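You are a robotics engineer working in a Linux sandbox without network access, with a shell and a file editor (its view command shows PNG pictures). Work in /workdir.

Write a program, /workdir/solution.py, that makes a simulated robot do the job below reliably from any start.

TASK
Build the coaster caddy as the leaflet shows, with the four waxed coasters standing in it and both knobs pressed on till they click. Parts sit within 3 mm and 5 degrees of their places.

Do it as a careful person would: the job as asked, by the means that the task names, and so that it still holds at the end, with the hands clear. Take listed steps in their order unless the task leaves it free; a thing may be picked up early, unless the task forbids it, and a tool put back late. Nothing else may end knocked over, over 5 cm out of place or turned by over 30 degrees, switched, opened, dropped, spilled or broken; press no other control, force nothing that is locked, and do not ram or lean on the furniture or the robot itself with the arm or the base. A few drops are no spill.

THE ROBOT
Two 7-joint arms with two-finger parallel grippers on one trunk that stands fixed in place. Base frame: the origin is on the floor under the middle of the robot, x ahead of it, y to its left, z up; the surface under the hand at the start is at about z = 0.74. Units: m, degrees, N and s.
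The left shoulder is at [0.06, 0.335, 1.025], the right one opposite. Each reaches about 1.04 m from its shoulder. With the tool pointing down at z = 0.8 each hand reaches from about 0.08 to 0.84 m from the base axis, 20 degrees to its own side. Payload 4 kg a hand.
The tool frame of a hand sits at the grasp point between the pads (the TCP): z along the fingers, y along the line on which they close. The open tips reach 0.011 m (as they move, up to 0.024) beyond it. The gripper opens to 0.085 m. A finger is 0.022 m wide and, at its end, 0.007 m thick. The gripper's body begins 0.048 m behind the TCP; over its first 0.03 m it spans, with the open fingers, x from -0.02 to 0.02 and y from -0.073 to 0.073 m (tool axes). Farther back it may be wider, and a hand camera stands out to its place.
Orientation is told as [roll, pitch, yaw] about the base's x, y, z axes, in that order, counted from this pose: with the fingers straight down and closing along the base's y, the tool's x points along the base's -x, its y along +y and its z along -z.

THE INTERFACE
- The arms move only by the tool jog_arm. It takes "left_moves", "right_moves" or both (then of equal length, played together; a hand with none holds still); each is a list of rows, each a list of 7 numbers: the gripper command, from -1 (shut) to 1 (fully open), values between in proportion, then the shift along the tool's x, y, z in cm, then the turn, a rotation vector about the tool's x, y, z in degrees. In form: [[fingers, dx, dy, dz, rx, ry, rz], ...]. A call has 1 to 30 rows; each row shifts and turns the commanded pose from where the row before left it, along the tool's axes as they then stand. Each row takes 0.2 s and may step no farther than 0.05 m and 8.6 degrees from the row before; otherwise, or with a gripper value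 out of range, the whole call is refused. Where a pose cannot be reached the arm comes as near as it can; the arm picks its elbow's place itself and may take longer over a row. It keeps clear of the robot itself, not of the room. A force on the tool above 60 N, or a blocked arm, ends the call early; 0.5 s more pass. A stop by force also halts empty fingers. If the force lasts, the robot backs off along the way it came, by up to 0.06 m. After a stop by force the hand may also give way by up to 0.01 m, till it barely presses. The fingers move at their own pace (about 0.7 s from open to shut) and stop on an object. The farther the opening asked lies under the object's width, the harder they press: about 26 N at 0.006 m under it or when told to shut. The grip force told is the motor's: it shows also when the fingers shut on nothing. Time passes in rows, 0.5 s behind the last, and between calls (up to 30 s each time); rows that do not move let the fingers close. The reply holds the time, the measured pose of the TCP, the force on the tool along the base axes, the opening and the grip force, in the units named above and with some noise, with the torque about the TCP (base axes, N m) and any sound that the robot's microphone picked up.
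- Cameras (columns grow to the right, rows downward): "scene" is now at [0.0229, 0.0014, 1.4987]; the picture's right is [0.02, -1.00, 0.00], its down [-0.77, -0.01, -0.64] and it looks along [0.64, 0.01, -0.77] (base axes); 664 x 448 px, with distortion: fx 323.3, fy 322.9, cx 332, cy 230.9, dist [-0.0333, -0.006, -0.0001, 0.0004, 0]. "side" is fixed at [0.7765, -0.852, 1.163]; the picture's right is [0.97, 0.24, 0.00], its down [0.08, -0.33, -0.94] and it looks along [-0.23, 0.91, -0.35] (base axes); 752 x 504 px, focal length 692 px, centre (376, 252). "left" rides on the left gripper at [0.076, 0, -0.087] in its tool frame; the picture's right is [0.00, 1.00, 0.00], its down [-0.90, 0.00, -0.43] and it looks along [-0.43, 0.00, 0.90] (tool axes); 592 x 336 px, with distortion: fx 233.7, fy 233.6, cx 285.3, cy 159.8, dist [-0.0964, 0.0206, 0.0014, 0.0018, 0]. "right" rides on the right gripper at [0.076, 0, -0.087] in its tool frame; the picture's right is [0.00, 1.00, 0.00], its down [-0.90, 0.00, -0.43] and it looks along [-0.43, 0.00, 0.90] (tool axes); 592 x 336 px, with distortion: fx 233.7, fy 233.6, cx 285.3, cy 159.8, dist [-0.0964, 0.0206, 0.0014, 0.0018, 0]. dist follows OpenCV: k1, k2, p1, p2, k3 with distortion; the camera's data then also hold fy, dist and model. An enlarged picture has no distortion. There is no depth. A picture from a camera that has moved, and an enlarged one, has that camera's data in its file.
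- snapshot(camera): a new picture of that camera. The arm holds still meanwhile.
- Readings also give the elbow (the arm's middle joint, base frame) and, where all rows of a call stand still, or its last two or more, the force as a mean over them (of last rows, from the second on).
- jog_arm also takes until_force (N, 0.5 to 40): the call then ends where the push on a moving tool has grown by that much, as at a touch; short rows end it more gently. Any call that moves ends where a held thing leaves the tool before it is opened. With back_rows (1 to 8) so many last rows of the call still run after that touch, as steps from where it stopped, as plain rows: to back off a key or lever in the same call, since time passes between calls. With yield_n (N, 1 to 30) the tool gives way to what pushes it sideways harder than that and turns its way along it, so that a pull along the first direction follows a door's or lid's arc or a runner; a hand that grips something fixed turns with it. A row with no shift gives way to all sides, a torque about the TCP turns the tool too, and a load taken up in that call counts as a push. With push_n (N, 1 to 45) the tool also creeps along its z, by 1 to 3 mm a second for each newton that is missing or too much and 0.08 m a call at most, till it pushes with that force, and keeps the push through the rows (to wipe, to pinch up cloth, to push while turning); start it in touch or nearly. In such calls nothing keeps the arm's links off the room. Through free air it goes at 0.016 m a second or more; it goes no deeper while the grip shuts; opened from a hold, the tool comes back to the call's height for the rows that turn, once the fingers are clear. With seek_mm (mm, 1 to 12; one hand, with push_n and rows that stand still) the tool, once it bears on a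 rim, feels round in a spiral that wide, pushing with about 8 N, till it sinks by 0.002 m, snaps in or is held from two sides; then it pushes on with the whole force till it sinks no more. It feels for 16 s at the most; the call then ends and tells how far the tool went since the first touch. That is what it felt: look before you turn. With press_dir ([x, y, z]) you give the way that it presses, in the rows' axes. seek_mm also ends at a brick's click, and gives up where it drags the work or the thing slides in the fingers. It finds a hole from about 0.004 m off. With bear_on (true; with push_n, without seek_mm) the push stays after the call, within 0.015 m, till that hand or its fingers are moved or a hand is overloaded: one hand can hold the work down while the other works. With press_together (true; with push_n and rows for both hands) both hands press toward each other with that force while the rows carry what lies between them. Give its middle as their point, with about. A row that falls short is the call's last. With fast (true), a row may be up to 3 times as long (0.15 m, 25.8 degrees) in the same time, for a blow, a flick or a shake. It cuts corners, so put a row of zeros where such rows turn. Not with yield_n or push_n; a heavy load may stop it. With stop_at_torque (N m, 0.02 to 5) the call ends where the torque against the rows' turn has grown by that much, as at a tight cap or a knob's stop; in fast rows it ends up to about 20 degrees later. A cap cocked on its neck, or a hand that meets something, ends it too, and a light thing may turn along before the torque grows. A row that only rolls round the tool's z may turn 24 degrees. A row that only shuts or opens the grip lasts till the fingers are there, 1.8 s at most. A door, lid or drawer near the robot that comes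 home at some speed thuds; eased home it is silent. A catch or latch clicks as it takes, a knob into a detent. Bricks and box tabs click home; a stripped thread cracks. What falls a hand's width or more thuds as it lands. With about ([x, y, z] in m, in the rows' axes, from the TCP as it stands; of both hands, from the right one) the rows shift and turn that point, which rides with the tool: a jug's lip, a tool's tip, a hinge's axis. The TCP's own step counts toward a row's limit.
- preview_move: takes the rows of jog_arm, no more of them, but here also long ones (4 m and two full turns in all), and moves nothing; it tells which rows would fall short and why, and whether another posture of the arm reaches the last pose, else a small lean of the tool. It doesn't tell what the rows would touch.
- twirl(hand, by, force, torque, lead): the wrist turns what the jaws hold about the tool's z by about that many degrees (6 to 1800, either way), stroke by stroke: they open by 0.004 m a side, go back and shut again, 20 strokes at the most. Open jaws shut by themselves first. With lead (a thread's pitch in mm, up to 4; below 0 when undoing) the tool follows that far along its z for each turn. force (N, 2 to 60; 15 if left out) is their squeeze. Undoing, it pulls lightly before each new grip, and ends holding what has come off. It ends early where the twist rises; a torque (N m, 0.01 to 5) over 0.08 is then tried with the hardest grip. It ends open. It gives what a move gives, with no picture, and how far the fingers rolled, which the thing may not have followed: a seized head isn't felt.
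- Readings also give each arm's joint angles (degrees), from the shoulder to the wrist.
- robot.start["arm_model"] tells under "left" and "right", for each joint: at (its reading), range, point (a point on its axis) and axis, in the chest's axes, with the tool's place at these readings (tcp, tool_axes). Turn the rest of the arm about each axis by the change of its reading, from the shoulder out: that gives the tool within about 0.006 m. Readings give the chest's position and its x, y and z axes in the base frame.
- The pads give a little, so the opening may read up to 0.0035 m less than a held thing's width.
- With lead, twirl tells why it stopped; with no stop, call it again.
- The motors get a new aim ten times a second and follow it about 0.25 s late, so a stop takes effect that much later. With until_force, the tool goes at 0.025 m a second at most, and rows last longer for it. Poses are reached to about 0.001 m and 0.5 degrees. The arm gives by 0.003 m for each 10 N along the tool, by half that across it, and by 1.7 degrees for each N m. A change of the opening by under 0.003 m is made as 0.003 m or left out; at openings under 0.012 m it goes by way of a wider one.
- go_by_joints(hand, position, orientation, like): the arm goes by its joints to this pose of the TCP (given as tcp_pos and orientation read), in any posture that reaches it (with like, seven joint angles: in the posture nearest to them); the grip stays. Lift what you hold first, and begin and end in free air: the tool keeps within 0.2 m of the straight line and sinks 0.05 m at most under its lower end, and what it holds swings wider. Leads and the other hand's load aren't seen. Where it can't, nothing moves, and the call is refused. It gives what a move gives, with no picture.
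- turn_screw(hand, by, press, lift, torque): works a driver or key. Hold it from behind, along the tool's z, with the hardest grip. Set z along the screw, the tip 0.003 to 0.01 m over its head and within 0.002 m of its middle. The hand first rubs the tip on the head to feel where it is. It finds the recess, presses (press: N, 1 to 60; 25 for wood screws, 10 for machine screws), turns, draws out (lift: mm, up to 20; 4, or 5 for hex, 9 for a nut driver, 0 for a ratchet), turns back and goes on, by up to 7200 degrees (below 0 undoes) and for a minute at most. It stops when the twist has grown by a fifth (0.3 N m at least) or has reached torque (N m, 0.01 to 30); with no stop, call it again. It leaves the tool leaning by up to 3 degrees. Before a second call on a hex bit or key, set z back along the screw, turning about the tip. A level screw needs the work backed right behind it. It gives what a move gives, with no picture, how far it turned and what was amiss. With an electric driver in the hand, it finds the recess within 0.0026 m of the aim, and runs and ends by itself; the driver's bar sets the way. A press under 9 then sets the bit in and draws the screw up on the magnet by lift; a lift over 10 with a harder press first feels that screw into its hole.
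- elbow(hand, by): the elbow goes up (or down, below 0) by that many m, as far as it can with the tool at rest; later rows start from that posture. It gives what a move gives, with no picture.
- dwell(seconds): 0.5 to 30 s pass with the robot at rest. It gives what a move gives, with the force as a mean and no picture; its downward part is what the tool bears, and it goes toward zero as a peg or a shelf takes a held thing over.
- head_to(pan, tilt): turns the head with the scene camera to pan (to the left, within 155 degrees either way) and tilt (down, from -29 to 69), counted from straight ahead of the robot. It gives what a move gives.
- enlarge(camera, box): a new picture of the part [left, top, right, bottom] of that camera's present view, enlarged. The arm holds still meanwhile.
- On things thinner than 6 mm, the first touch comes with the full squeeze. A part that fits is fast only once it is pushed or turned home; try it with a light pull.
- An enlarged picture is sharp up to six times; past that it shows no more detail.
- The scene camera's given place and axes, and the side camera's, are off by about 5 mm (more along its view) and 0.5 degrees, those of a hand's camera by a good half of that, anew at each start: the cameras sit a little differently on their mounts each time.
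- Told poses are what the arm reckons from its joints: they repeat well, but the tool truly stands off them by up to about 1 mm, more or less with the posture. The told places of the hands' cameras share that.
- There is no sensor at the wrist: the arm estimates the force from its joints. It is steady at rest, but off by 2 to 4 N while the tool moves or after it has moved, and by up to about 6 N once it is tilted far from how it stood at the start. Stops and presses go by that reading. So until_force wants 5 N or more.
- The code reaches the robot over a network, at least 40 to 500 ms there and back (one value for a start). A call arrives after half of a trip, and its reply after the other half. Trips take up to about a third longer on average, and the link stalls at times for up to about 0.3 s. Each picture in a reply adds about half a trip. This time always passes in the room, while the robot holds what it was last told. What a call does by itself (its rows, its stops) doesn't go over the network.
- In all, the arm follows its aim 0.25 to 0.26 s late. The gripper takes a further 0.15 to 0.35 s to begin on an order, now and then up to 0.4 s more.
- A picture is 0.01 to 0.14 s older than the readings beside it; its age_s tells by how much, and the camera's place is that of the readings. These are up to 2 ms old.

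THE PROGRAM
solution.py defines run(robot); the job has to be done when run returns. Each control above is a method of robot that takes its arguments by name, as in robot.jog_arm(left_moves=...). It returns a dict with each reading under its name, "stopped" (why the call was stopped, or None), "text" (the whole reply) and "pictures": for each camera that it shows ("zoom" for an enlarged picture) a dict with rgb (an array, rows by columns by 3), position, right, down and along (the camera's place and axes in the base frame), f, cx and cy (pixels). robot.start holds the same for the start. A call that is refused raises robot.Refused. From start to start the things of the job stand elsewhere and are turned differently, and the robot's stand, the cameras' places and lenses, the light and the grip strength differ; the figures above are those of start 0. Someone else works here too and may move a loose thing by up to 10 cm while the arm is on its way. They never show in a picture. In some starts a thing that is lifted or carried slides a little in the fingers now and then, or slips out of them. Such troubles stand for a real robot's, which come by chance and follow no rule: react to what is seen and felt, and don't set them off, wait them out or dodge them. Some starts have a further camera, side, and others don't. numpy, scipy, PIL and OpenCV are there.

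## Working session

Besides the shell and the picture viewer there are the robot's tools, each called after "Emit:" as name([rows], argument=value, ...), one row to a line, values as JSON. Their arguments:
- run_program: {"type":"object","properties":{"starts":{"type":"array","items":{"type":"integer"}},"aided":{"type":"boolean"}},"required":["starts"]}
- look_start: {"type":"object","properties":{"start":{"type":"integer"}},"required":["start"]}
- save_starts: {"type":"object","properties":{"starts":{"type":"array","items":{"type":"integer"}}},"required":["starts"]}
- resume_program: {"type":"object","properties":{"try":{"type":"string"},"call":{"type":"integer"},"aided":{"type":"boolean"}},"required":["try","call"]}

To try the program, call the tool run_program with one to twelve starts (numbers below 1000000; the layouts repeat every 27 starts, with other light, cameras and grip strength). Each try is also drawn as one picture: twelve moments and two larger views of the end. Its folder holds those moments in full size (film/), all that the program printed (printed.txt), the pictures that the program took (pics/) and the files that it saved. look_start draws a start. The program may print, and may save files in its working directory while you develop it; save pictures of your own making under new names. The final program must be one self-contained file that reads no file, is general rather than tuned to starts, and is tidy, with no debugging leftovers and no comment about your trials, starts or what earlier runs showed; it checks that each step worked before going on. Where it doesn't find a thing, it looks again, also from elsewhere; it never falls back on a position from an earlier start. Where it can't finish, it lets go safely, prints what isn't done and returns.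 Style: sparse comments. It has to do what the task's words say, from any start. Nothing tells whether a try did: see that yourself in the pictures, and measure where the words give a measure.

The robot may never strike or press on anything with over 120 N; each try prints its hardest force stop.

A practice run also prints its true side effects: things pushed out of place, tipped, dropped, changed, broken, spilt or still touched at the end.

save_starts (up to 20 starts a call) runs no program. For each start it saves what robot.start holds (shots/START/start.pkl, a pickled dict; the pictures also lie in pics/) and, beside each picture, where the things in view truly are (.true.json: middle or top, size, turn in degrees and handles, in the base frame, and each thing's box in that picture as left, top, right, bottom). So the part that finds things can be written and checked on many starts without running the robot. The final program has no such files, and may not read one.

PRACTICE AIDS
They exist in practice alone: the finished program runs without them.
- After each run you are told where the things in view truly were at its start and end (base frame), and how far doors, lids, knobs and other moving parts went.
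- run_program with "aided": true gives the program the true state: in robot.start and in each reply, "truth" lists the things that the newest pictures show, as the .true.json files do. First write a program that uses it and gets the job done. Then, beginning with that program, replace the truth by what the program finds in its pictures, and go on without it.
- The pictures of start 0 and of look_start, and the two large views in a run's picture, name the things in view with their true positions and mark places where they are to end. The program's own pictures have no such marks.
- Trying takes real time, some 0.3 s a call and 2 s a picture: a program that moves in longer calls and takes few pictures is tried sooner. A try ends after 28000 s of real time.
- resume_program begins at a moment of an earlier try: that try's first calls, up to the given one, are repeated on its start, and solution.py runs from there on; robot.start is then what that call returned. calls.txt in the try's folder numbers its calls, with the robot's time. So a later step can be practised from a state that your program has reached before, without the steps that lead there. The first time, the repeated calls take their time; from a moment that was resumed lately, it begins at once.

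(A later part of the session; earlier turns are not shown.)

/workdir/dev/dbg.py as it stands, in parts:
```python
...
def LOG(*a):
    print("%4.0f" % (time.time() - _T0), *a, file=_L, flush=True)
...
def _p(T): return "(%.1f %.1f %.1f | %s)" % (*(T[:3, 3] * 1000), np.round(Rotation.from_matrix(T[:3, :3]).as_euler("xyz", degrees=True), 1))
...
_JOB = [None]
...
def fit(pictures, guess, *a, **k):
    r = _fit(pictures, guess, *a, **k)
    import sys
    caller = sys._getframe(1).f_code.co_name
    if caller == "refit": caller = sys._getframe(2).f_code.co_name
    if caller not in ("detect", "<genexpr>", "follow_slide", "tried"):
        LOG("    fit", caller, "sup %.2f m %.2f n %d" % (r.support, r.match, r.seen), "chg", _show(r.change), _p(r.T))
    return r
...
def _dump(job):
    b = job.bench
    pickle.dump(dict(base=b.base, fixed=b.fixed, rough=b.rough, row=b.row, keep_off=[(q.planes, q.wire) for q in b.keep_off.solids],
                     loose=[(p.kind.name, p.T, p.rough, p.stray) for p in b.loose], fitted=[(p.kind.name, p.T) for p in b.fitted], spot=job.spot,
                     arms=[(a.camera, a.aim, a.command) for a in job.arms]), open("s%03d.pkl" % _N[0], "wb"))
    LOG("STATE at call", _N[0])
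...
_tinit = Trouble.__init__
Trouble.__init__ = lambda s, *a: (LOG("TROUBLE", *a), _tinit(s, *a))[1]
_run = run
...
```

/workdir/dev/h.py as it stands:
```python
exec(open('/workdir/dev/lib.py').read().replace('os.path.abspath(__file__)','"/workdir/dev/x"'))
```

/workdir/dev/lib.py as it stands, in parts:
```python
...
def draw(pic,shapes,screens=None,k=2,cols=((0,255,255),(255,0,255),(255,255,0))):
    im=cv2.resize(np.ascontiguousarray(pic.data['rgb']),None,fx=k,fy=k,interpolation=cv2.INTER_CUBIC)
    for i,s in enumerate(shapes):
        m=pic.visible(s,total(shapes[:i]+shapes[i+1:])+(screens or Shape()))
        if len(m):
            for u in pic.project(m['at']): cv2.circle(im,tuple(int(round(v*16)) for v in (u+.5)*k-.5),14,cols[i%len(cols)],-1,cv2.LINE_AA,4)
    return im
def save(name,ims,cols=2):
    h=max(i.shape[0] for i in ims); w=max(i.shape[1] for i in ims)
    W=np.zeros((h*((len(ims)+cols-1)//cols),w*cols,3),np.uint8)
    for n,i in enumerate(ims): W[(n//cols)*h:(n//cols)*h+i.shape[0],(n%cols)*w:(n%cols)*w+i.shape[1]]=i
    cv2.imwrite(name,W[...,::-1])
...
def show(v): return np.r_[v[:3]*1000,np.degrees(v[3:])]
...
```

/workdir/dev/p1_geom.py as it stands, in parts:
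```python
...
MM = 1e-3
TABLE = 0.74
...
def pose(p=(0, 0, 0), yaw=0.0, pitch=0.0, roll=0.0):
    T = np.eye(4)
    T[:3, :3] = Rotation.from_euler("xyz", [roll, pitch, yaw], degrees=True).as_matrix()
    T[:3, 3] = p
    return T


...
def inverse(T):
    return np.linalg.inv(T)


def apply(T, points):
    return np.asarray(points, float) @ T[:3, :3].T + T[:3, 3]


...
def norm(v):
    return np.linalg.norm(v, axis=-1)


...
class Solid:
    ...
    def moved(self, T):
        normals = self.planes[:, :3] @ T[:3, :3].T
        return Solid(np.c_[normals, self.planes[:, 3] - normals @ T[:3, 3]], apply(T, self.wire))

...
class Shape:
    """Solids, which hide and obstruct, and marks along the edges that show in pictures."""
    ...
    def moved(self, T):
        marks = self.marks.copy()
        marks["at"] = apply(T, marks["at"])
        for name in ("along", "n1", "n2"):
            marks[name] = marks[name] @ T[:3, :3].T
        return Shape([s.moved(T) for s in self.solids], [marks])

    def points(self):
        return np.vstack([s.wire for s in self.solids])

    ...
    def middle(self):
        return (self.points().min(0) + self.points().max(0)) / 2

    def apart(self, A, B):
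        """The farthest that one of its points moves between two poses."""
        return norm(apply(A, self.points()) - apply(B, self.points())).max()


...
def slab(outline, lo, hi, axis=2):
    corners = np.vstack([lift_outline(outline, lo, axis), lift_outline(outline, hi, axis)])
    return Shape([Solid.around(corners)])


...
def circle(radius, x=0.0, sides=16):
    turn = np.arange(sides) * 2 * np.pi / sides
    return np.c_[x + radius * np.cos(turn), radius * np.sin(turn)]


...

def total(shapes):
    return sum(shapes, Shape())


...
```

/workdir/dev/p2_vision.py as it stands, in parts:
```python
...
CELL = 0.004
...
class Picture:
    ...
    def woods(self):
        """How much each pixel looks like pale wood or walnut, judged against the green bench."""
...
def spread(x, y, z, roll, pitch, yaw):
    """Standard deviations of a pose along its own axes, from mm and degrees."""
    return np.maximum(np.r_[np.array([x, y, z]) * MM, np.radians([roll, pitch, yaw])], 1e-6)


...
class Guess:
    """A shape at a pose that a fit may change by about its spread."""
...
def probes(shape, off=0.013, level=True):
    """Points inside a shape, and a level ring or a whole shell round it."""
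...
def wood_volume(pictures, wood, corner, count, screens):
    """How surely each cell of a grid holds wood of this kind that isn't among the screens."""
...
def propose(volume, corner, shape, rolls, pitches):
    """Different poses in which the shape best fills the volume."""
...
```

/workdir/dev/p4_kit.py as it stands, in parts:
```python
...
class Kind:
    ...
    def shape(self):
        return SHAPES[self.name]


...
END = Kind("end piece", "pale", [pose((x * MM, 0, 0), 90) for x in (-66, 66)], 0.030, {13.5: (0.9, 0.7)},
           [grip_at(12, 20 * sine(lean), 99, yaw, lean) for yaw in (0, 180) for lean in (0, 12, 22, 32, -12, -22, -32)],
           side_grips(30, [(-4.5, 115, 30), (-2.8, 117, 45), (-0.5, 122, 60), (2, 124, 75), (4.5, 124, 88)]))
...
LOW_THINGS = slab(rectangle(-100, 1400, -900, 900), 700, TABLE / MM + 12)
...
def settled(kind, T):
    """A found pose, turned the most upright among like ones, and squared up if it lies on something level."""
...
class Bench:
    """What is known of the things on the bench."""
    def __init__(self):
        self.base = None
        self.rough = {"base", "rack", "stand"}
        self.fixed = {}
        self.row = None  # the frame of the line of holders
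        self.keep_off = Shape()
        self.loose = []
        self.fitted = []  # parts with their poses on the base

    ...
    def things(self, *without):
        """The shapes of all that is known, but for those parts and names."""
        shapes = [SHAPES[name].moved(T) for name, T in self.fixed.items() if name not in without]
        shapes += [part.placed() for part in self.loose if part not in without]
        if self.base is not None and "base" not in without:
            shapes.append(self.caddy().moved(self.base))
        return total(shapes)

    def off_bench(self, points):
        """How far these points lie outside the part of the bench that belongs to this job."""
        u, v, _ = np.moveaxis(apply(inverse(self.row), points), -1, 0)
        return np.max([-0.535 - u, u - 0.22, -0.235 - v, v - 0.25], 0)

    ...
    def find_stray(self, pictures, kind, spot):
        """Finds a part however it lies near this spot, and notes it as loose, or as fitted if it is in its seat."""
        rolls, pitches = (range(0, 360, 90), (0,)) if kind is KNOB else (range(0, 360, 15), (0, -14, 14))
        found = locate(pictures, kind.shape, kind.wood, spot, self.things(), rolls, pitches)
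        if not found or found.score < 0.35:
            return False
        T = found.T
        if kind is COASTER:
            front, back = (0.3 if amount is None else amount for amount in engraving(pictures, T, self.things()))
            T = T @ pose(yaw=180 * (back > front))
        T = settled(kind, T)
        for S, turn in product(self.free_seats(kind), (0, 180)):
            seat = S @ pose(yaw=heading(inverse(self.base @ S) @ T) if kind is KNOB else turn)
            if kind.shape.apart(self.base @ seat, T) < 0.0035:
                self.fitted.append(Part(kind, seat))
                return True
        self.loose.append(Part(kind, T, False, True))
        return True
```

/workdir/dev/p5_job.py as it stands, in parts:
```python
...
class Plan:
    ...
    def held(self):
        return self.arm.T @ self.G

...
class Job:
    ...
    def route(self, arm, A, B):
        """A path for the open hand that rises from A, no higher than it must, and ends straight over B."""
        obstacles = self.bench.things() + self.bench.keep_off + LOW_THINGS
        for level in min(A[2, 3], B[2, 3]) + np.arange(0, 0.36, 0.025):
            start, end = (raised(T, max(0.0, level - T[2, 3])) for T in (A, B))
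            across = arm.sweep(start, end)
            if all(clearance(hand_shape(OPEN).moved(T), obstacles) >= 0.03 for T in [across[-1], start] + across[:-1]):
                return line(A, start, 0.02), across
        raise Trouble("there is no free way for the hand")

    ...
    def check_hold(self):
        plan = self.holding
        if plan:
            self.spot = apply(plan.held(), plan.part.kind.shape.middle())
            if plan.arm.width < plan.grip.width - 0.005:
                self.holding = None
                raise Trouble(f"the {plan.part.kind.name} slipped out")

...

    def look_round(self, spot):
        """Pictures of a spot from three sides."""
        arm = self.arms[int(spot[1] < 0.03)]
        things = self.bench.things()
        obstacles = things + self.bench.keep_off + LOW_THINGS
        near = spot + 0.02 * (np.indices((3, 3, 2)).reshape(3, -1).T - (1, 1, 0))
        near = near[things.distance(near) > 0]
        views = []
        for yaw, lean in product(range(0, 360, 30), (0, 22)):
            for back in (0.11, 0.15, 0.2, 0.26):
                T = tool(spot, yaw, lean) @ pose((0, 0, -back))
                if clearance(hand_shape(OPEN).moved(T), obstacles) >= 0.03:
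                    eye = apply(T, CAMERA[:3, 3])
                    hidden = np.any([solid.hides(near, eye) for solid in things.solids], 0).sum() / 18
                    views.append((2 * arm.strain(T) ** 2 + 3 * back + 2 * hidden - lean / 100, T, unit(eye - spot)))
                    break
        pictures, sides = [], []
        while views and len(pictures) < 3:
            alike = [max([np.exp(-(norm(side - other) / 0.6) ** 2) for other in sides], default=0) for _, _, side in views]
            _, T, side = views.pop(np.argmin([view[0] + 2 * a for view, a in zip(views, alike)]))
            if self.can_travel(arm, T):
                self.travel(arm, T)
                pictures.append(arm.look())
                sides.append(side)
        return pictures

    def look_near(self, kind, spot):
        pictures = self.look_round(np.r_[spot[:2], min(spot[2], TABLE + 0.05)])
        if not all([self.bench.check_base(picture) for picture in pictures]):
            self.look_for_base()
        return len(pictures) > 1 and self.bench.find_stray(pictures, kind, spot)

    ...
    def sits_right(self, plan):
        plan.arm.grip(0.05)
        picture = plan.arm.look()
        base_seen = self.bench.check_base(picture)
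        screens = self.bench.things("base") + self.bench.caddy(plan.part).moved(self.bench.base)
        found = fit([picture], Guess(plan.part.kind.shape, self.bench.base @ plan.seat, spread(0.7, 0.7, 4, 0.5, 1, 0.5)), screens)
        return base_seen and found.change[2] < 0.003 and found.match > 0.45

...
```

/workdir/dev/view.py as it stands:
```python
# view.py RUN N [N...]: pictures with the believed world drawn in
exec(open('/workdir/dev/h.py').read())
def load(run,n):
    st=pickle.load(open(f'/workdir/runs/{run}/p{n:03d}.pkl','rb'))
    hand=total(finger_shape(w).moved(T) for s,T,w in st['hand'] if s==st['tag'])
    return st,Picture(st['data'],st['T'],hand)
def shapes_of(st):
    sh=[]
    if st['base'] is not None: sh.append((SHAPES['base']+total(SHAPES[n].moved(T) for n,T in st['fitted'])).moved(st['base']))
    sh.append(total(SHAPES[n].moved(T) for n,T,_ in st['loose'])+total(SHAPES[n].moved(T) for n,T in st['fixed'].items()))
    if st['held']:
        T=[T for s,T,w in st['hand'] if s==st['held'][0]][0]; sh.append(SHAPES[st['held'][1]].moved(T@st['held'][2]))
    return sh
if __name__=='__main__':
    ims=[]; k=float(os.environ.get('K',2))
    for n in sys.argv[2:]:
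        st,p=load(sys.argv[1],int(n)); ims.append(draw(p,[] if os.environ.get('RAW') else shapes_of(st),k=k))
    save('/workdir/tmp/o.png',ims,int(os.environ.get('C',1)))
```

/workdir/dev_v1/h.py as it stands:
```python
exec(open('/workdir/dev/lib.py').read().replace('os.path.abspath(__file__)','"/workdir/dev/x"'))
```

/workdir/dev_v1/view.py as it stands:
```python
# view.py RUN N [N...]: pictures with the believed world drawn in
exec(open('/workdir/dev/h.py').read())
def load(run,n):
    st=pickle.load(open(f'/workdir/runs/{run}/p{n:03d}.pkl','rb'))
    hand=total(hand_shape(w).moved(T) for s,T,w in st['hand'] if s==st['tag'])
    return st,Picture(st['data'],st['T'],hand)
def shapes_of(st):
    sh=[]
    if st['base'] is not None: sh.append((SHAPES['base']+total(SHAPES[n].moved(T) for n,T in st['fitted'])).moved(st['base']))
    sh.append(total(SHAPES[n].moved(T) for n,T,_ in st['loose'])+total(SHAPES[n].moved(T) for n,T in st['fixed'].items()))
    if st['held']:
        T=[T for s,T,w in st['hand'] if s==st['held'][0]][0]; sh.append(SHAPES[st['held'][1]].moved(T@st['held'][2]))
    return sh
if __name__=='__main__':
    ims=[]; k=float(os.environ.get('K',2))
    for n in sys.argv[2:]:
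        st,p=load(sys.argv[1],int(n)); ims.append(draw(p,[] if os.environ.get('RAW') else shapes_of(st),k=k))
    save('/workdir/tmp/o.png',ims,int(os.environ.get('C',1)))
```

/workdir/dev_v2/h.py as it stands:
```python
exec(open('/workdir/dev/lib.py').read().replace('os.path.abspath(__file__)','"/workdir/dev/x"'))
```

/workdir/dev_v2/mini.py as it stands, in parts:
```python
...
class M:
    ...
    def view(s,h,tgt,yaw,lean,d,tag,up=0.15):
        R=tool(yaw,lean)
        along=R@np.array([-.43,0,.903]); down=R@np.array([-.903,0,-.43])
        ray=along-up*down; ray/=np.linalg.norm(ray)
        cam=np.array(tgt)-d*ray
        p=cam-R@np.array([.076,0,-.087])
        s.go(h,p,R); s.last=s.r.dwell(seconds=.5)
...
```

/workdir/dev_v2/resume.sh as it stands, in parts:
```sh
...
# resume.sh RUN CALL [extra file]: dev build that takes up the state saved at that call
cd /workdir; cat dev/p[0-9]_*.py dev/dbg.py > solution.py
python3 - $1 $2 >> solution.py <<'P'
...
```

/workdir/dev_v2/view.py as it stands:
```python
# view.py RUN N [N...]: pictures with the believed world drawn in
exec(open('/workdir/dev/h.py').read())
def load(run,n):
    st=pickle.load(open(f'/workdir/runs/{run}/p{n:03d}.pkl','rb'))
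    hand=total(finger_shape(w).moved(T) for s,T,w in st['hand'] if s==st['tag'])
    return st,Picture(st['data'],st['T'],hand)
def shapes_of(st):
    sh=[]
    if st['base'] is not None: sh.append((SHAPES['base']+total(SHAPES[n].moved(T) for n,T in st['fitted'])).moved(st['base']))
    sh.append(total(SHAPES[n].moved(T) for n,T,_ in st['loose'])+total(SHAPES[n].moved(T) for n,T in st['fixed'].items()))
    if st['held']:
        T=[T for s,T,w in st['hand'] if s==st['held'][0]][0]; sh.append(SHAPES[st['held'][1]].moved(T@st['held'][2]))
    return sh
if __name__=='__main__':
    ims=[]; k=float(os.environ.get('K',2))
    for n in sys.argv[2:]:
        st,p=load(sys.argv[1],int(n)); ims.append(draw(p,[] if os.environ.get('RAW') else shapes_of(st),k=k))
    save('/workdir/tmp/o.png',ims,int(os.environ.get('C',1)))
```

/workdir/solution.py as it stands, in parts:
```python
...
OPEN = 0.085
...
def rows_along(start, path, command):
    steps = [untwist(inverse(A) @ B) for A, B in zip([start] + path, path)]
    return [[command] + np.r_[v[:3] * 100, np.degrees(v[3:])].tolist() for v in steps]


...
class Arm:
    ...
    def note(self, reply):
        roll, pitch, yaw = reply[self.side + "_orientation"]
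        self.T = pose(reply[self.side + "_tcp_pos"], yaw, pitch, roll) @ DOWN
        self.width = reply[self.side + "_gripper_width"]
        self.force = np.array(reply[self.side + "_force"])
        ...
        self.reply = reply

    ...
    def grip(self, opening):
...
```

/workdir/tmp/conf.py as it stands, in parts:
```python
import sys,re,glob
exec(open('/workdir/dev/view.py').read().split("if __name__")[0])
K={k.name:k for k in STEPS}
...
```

View /workdir/tmp/o.png

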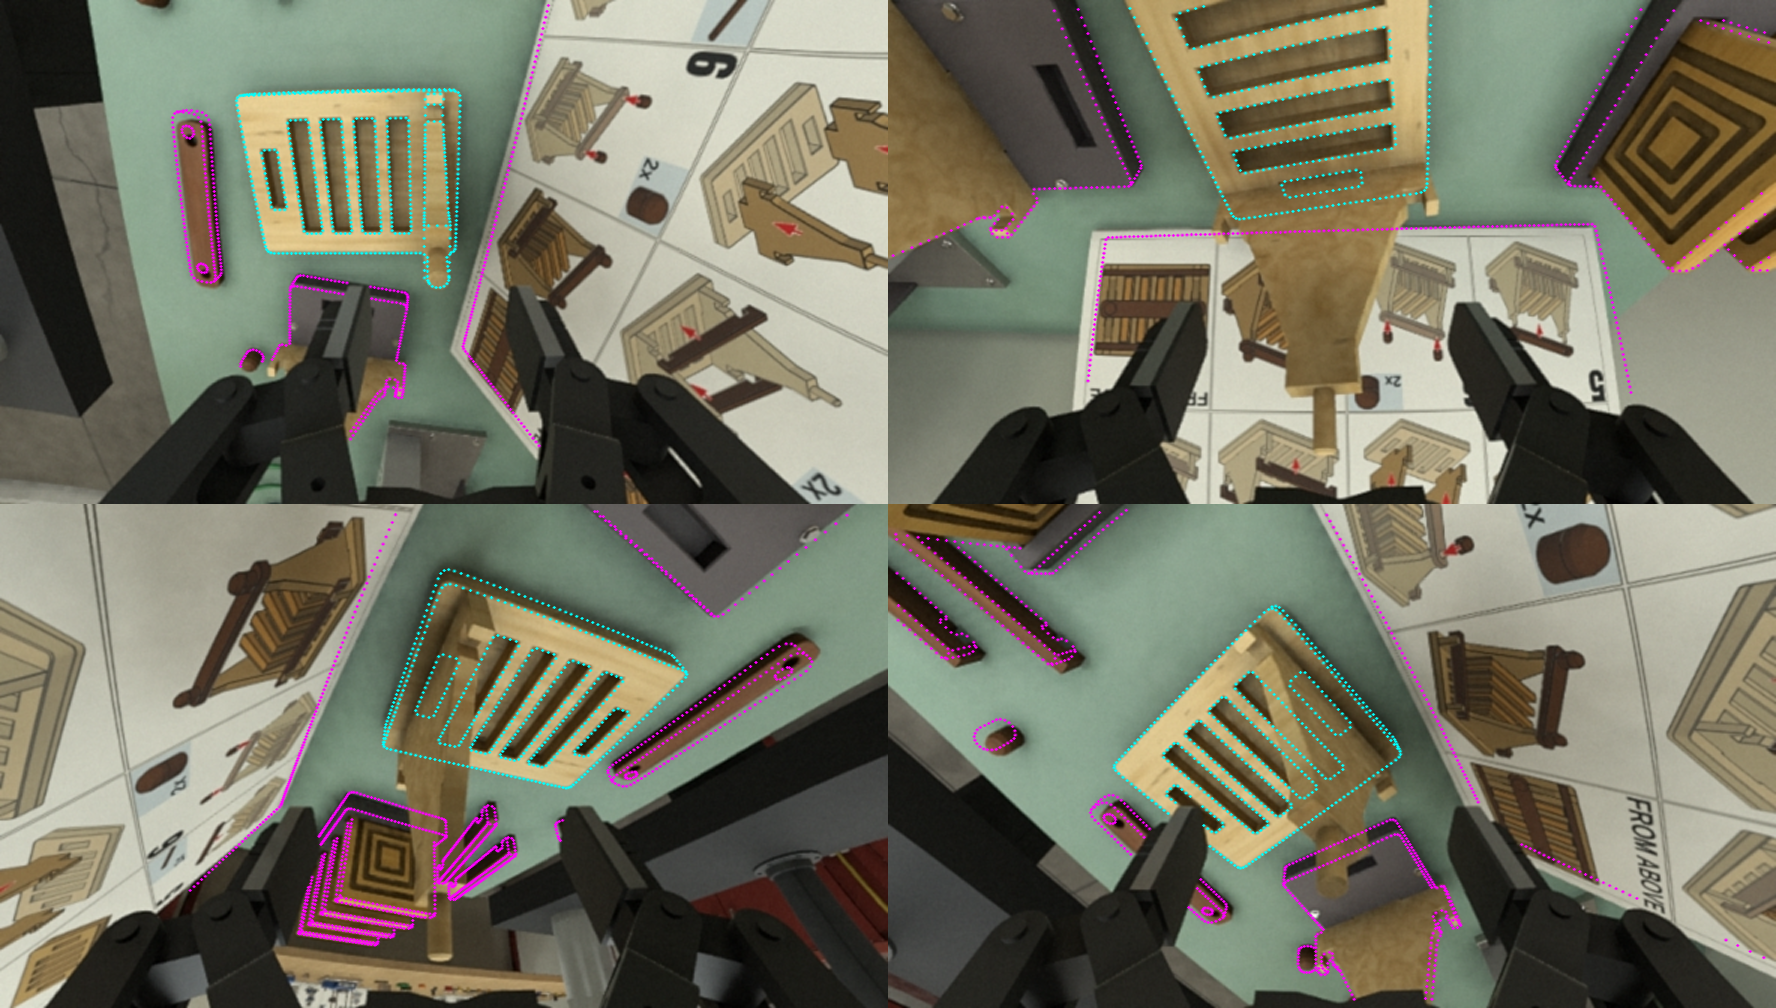

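```bash
cd /workdir && cat > tmp/loc1.py <<'E'
exec(open('/workdir/dev/view.py').read().split("if __name__")[0])
run=sys.argv[1]; ns=list(map(int,sys.argv[2:]))
L=[load(run,n) for n in ns]; pics=[p for _,p in L]; st=L[-1][0]
screens=total(shapes_of(st))
T=st['base']@END.seats[1]; shape=END.shape
spot=apply(T,shape.middle())
corner = np.r_[spot[:2] - 0.2, TABLE + CELL / 2]
vol=wood_volume(pics,'pale',corner,(100,100,52),screens)
centre=pose(shape.middle()); centred=shape.moved(inverse(centre))
g=fit(pics,Guess(centred,T@centre,spread(8,8,8,8,8,8)),screens,0.004)
core=(apply(g.T,probes(centred)[0])-corner)/CELL
print('match',g.match,g.support,g.seen,show(g.change),'vol',ndimage.map_coordinates(vol,core.T,order=1).mean())
for p in pics:
    gg=fit([p],Guess(centred,T@centre,spread(.5,.5,.5,.3,.3,.3)),screens,0.002); print(gg.match,gg.support,gg.seen)
P=propose(vol,corner,shape,range(0,360,15),(0,-14,14))
print(len(P),[(round(shape.apart(Q,T)*1000),round(shape.apart(Q,T@pose(yaw=180))*1000)) for Q in P])
ims=[]
for p in pics:
    ims.append(draw(p,[centred.moved(g.T)],screens,1.3)); ims.append(cv2.resize(np.repeat((p.woods['pale']*255).astype(np.uint8)[...,None],3,2),None,fx=1.3,fy=1.3))
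ims.append(cv2.resize(np.repeat((vol.max(2)*255).astype(np.uint8)[...,None],3,2),None,fx=4,fy=4))
ims.append(cv2.resize(np.repeat((vol.max(1).T[::-1]*255).astype(np.uint8)[...,None],3,2),None,fx=4,fy=4))
save('tmp/o.png',ims,2)
E
python3 tmp/loc1.py 023_start57 29 35 40
```

```text
match 0.5900896403797523 0.860236220472441 508 [-0.6  -0.58 -0.26 -0.11 -0.09 -0.1 ] vol 0.4270591
0.6850349048204875 0.8994413407821229 179
0.6228917665972796 0.8538011695906432 171
0.6315134673099274 0.8869047619047619 168
40 [(210, 212), (212, 210), (200, 199), (144, 97), (95, 151), (208, 209), (204, 202), (156, 99), (195, 197), (135, 151), (100, 150), (28, 139), (216, 213), (206, 206), (284, 372), (155, 91), (199, 201), (160, 120), (308, 292), (207, 208), (145, 136), (371, 329), (114, 176), (208, 209), (354, 271), (302, 359), (155, 80), (165, 95), (37, 156), (300, 294), (294, 293), (284, 298), (286, 332), (337, 272), (202, 204), (215, 213), (157, 147), (178, 209), (339, 240), (346, 259)]
```

View /workdir/tmp/o.png

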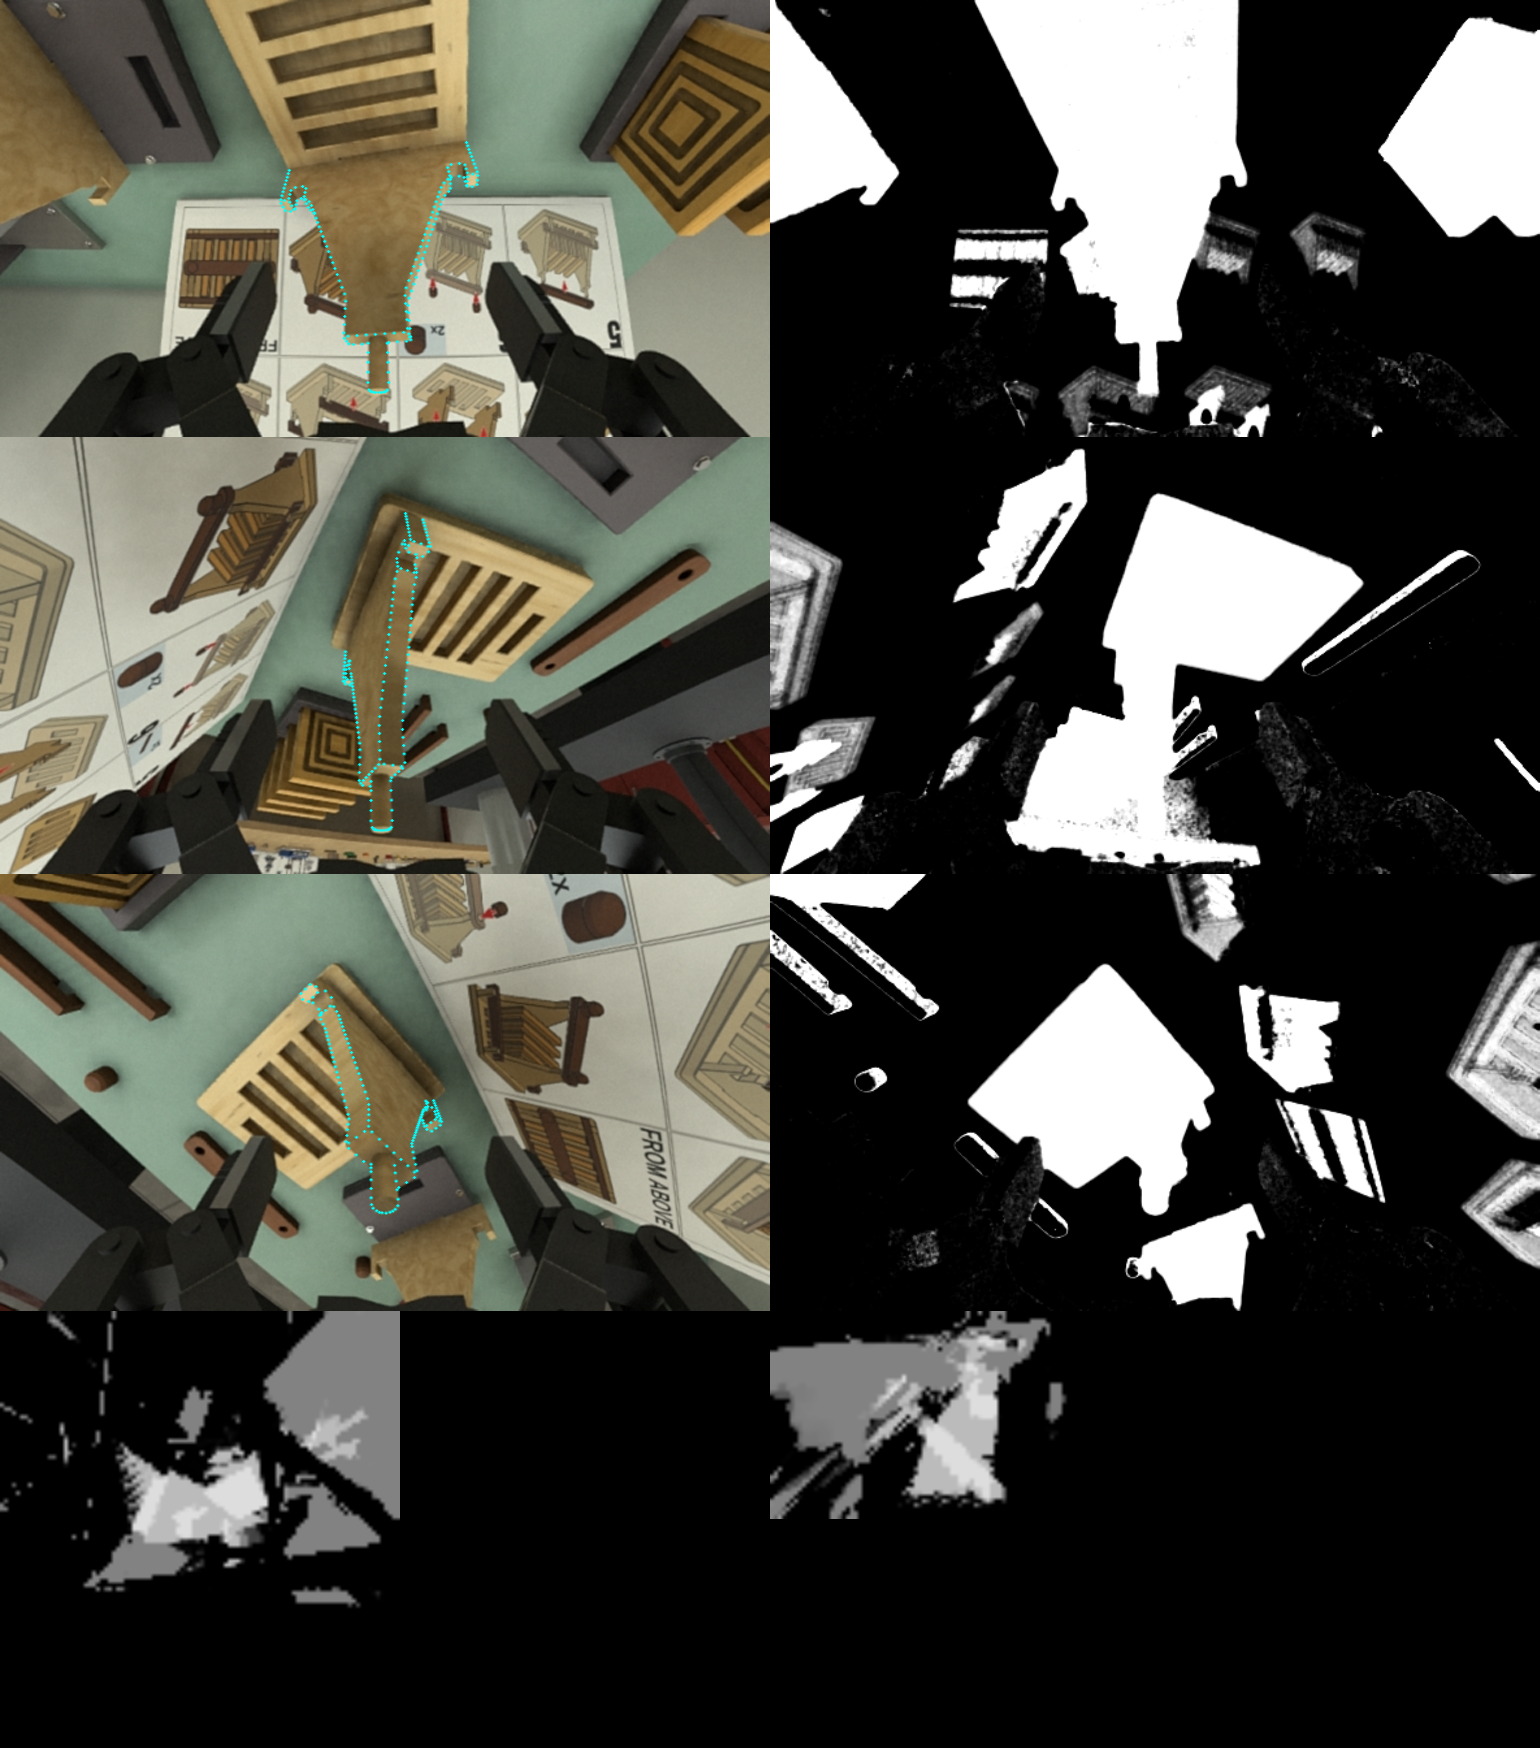

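```bash
cd /workdir; ls -la --time-style=full-iso runs/023_start55/film.png runs/023_start57/film.png runs/023_start58/film.png runs/023_start60/film.png runs/023_start*/s005.pkl; grep -l "left the tool" runs/*/log.txt; for f in $(grep -l "left the tool" runs/*/log.txt); do echo $f; grep -B3 "left the tool" $f | sed -e 's/ J \[[^]]*\]//' -e 's/  */ /g' | cut -c1-220; done; python3 -c "
import json;d=json.load(open('shots/3/pics/'+sorted(f for f in __import__('os').listdir('shots/3/pics') if 'scene.true' in f)[0]));print(d['things'][1],d['things'][5])"
```

```text
-rw-r--r-- 1 agent agent 1374395 1970-01-01 00:00:00.000000000 +0000 runs/023_start55/film.png
-rw-r--r-- 1 agent agent   64921 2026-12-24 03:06:06.906747153 +0000 runs/023_start55/s005.pkl
-rw-r--r-- 1 agent agent 1360641 1970-01-01 00:00:00.000000000 +0000 runs/023_start57/film.png
-rw-r--r-- 1 agent agent   64921 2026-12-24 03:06:05.111858093 +0000 runs/023_start57/s005.pkl
-rw-r--r-- 1 agent agent 1384818 1970-01-01 00:00:00.000000000 +0000 runs/023_start58/film.png
-rw-r--r-- 1 agent agent   64921 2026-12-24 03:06:05.682348716 +0000 runs/023_start58/s005.pkl
-rw-r--r-- 1 agent agent 1348604 1970-01-01 00:00:00.000000000 +0000 runs/023_start60/film.png
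-rw-r--r-- 1 agent agent   64921 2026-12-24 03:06:07.163340228 +0000 runs/023_start60/s005.pkl
runs/020_start4/log.txt
runs/022_start57/log.txt
runs/022_start62/log.txt
runs/022_start63/log.txt
runs/022_start64/log.txt
runs/020_start4/log.txt
 73 #33 t63 r 4 [0.5348, -0.2867, 0.9676] [0.0, 0.1, 0.2] F [0.2, -0.1, 0.3] w 0.0276 
 75 #34 t67 r 17 {'until_force': 10} [0.5349, -0.2866, 0.8824] [0.0, 0.1, 0.2] F [-1.0, -0.6, 1.0] w 0.0276 
 76 #35 t68 r 2 [0.5349, -0.2869, 0.8823] [0.0, 0.1, 0.2] F [-1.1, -0.4, 0.9] w 0.012 
 81 #36 t72 r 24 [0.5335, -0.2265, 1.0829] [-0.2, 0.2, 0.2] F [-0.4, 1.2, 0.5] w 0.0 STOP heard: thud stopped in row 18 (right hand): the held thing left the tool; the commanded pose is now the measured one
runs/022_start57/log.txt
 371 #191 t436 l 4 [0.4915, 0.2986, 0.9086] [0.0, -20.1, -0.2] F [1.5, 0.0, 1.1] w 0.0316 
 372 #192 t439 l 13 {'until_force': 10} [0.491, 0.2979, 0.8475] [0.0, -20.1, -0.7] F [-2.7, -1.3, -1.1] w 0.0316 
 373 #193 t440 l 2 [0.4916, 0.2981, 0.8481] [0.0, -20.1, -0.7] F [-2.7, -2.2, -0.9] w 0.0152 
 376 #194 t444 l 27 [0.4986, 0.2527, 0.8906] [-11.5, -14.4, 32.2] F [-1.4, -1.8, 1.0] w 0.0 STOP stopped in row 12 (left hand): the held thing left the tool; the commanded pose is now the measured one
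runs/022_start62/log.txt
 329 #177 t408 l 27 {'until_force': 10} [0.3906, 0.1497, 0.8527] [0.2, -19.9, -0.1] F [0.1, 0.1, 0.3] w 0.0311 
 329 #178 t409 l 1 {'until_force': 10} [0.3903, 0.1498, 0.8483] [0.1, -19.9, -0.1] F [-1.0, 1.3, -1.3] w 0.0311 
 330 #179 t410 l 2 [0.3904, 0.1498, 0.8484] [0.2, -19.9, 0.0] F [-0.9, 1.3, -1.2] w 0.0152 
 333 #180 t415 l 27 [0.4177, 0.023, 0.8821] [2.3, -20.1, 24.0] F [-2.2, 1.7, -2.0] w 0.0 STOP stopped in row 20 (left hand): the held thing left the tool; the commanded pose is now the measured one
runs/022_start63/log.txt
 260 #141 t294 r 4 [0.4912, 0.1534, 0.9571] [0.0, -19.9, -0.7] F [1.3, -0.7, -0.8] w 0.0307 
 262 #142 t299 r 23 {'until_force': 10} [0.4925, 0.1524, 0.8477] [0.0, -19.9, -0.2] F [-0.4, 1.3, -0.9] w 0.0307 
 263 #143 t300 r 2 [0.4925, 0.1524, 0.8476] [0.0, -19.9, -0.2] F [-0.4, 1.4, -0.9] w 0.0147 
 265 #144 t304 r 26 [0.5013, 0.0831, 0.9148] [-1.0, -15.6, -41.0] F [0.9, 0.1, -0.8] w 0.0 STOP stopped in row 14 (right hand): the held thing left the tool; the commanded pose is now the measured one
runs/022_start64/log.txt
 227 #122 t269 r 4 [0.4915, 0.2076, 0.9565] [0.3, -19.9, -0.2] F [-2.0, -0.9, 1.6] w 0.0307 
 229 #123 t274 r 22 {'until_force': 10} [0.4912, 0.2077, 0.846] [-0.2, -19.9, 0.0] F [-0.9, -0.2, 0.7] w 0.0307 
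 230 #124 t275 r 2 [0.4914, 0.208, 0.8468] [-0.2, -19.9, 0.0] F [-1.0, -0.8, 1.9] w 0.0148 
 232 #125 t278 r 27 [0.4663, 0.1555, 0.8792] [-0.1, -20.1, 0.0] F [-1.6, -1.3, -0.1] w 0.0 STOP stopped in row 11 (right hand): the held thing left the tool; the commanded pose is now the measured one
{'name': 'waxed coaster', 'centre': [0.535, 0.299, 0.792], 'size': [0.095, 0.095, 0.015], 'yaw': 0.0, 'tilt': 90, 'foot_top_z': [0.745, 0.84], 'box': [222, 191, 241, 235]} {'name': 'caddy end piece', 'centre': [0.535, -0.173, 0.83], 'size': [0.012, 0.134, 0.168], 'yaw': -90.0, 'tilt': 0, 'foot_top_z': [0.746, 0.914], 'box': [391, 187, 406, 243]}
```

```bash
cd /workdir && python3 - <<'E'
import re
p='dev/p5_job.py'; s=open(p).read()
s=s.replace('''        obstacles = self.bench.things() + self.bench.keep_off + LOW_THINGS
        for level in''','''        obstacles = self.bench.obstacles()
        for level in''')
s=s.replace('''        things = self.bench.things()
        obstacles = things + self.bench.keep_off + LOW_THINGS
''','''        things, obstacles = self.bench.things(), self.bench.obstacles()
''')
s=s.replace('''    def look_round(self, spot):
        """Pictures of a spot from three sides."""''','''    def look_round(self, spot):
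        """Pictures of a spot from four sides."""''')
s=s.replace('''product(range(0, 360, 30), (0, 22)):
            for back in (0.11, 0.15, 0.2, 0.26):''','''product(range(0, 360, 30), (0, 15, 30)):
            for back in np.arange(0.11, 0.33, 0.03):''')
s=s.replace("len(pictures) < 3:","len(pictures) < 4:")
s=s.replace('''    def look_near(self, kind, spot):
        pictures = self.look_round(''','''    def look_near(self, kind, spot):
        self.bench.unsure = column(spot, 0.12, spot[2] + kind.shape.reach())
        pictures = self.look_round(''')
s=s.replace("return base_seen and found.change[2] < 0.003 and","return base_seen and found.change[2] < (0.007 if plan.part.kind is END else 0.003) and")
open(p,'w').write(s)
p='dev/p4_kit.py'; s=open(p).read()
s=s.replace('''        self.keep_off = Shape()
        self.loose''','''        self.keep_off = Shape()
        self.unsure = Shape()  # where a lost part may be
        self.loose''')
s=s.replace('''    def off_bench(self, points):''','''    def obstacles(self):
        return self.things() + self.keep_off + self.unsure + LOW_THINGS

    def off_bench(self, points):''')
s=s.replace('''        T = settled(kind, T)
''','''        T, self.unsure = settled(kind, T), Shape()
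''')
open(p,'w').write(s)
p='dev/p1_geom.py'; s=open(p).read()
s=s.replace('''    def apart(self, A, B):''','''    def reach(self):
        return norm(self.points() - self.middle()).max()

    def apart(self, A, B):''')
s=s.replace('''def total(shapes):''','''def column(place, radius, top):
    return slab(circle(radius / MM), 0, top / MM).moved(pose((*place[:2], 0)))


def total(shapes):''')
open(p,'w').write(s)
p='dev/dbg.py'; s=open(p).read()
s=s.replace('''Trouble.__init__ = lambda s, *a: (LOG("TROUBLE", *a), _tinit(s, *a))[1]''','''Trouble.__init__ = lambda s, *a: ("couldn't be taken" in a[0] or LOG("TROUBLE", *a), _tinit(s, *a))[1]''')
open(p,'w').write(s)
E
cat > dev/drop.py <<'E'

# forced drops
import zlib
_rng = np.random.default_rng(zlib.crc32(open(__file__, "rb").read()) + int(time.time() * 1000) % 1000003)
_DROPS = dict(order=None, takes=0, at=None, done=0)
_DROP_P = np.array(globals().get("_DROP_P", [1, 1, 1, 1, 1.6, 1.6, 1.6, 1.6, 0.7, 0.5, 0.5]), float)
_DROPS["order"] = set(_rng.choice(11, globals().get("_DROP_N", 1), False, _DROP_P / _DROP_P.sum()).tolist())
_take0 = Job.take
def _take1(self, plan):
    _take0(self, plan)
    n = len(self.bench.fitted)
    if n in _DROPS["order"] and plan.seat is not None:
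        _DROPS["order"].discard(n); _DROPS["at"] = int(_rng.integers(7, 26))
Job.take = _take1
_move0 = Job.move
def _move1(self, arm, path, **options):
    if not self.holding or _DROPS["at"] is None or len(path) < 6:
        return _move0(self, arm, path, **options)
    k = min(_DROPS["at"], len(path) - 2, 25); _DROPS["at"] = None
    plan = self.holding
    rows = rows_along(arm.aim, path[:k + 2], arm.command)
    for r in rows[k - 1:]: r[0] = 2 * (plan.grip.width + 0.004) / OPEN - 1
    arm.note(arm.robot.jog_arm(**{arm.side + "_moves": rows})); arm.aim = arm.T
    LOG("DROP", plan.part.kind.name, "row", k, "of", len(path), "held", _p(plan.held()))
    arm.width = 0.0; _DROPS["done"] += 1
    self.check_hold()
Job.move = _move1
E
cat > dev/drop_collect.py <<'E'

def _fs1(self, pictures, kind, spot):
    job = _JOB[0]
    LOG("COLLECT", kind.name, np.round(spot, 3))
    pickle.dump(dict(kind=kind.name, spot=spot, views=sorted(int(f[1:4]) for f in __import__("os").listdir(".") if f[0] == "p" and f.endswith(".pkl"))[-len(pictures):]), open("case.pkl", "wb"))
    _dump(job)
    raise KeyboardInterrupt
Bench.find_stray = _fs1
_run2 = run
def run(robot):
    try: _run2(robot)
    except KeyboardInterrupt: pass
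E
cat dev/p[0-9]_*.py dev/dbg.py dev/drop.py dev/drop_collect.py > solution.py; sed -i 's/zlib.crc32(open(__file__, "rb").read()) + //' solution.py dev/drop.py; python3 -m py_compile solution.py
```

```text
(no output)
```

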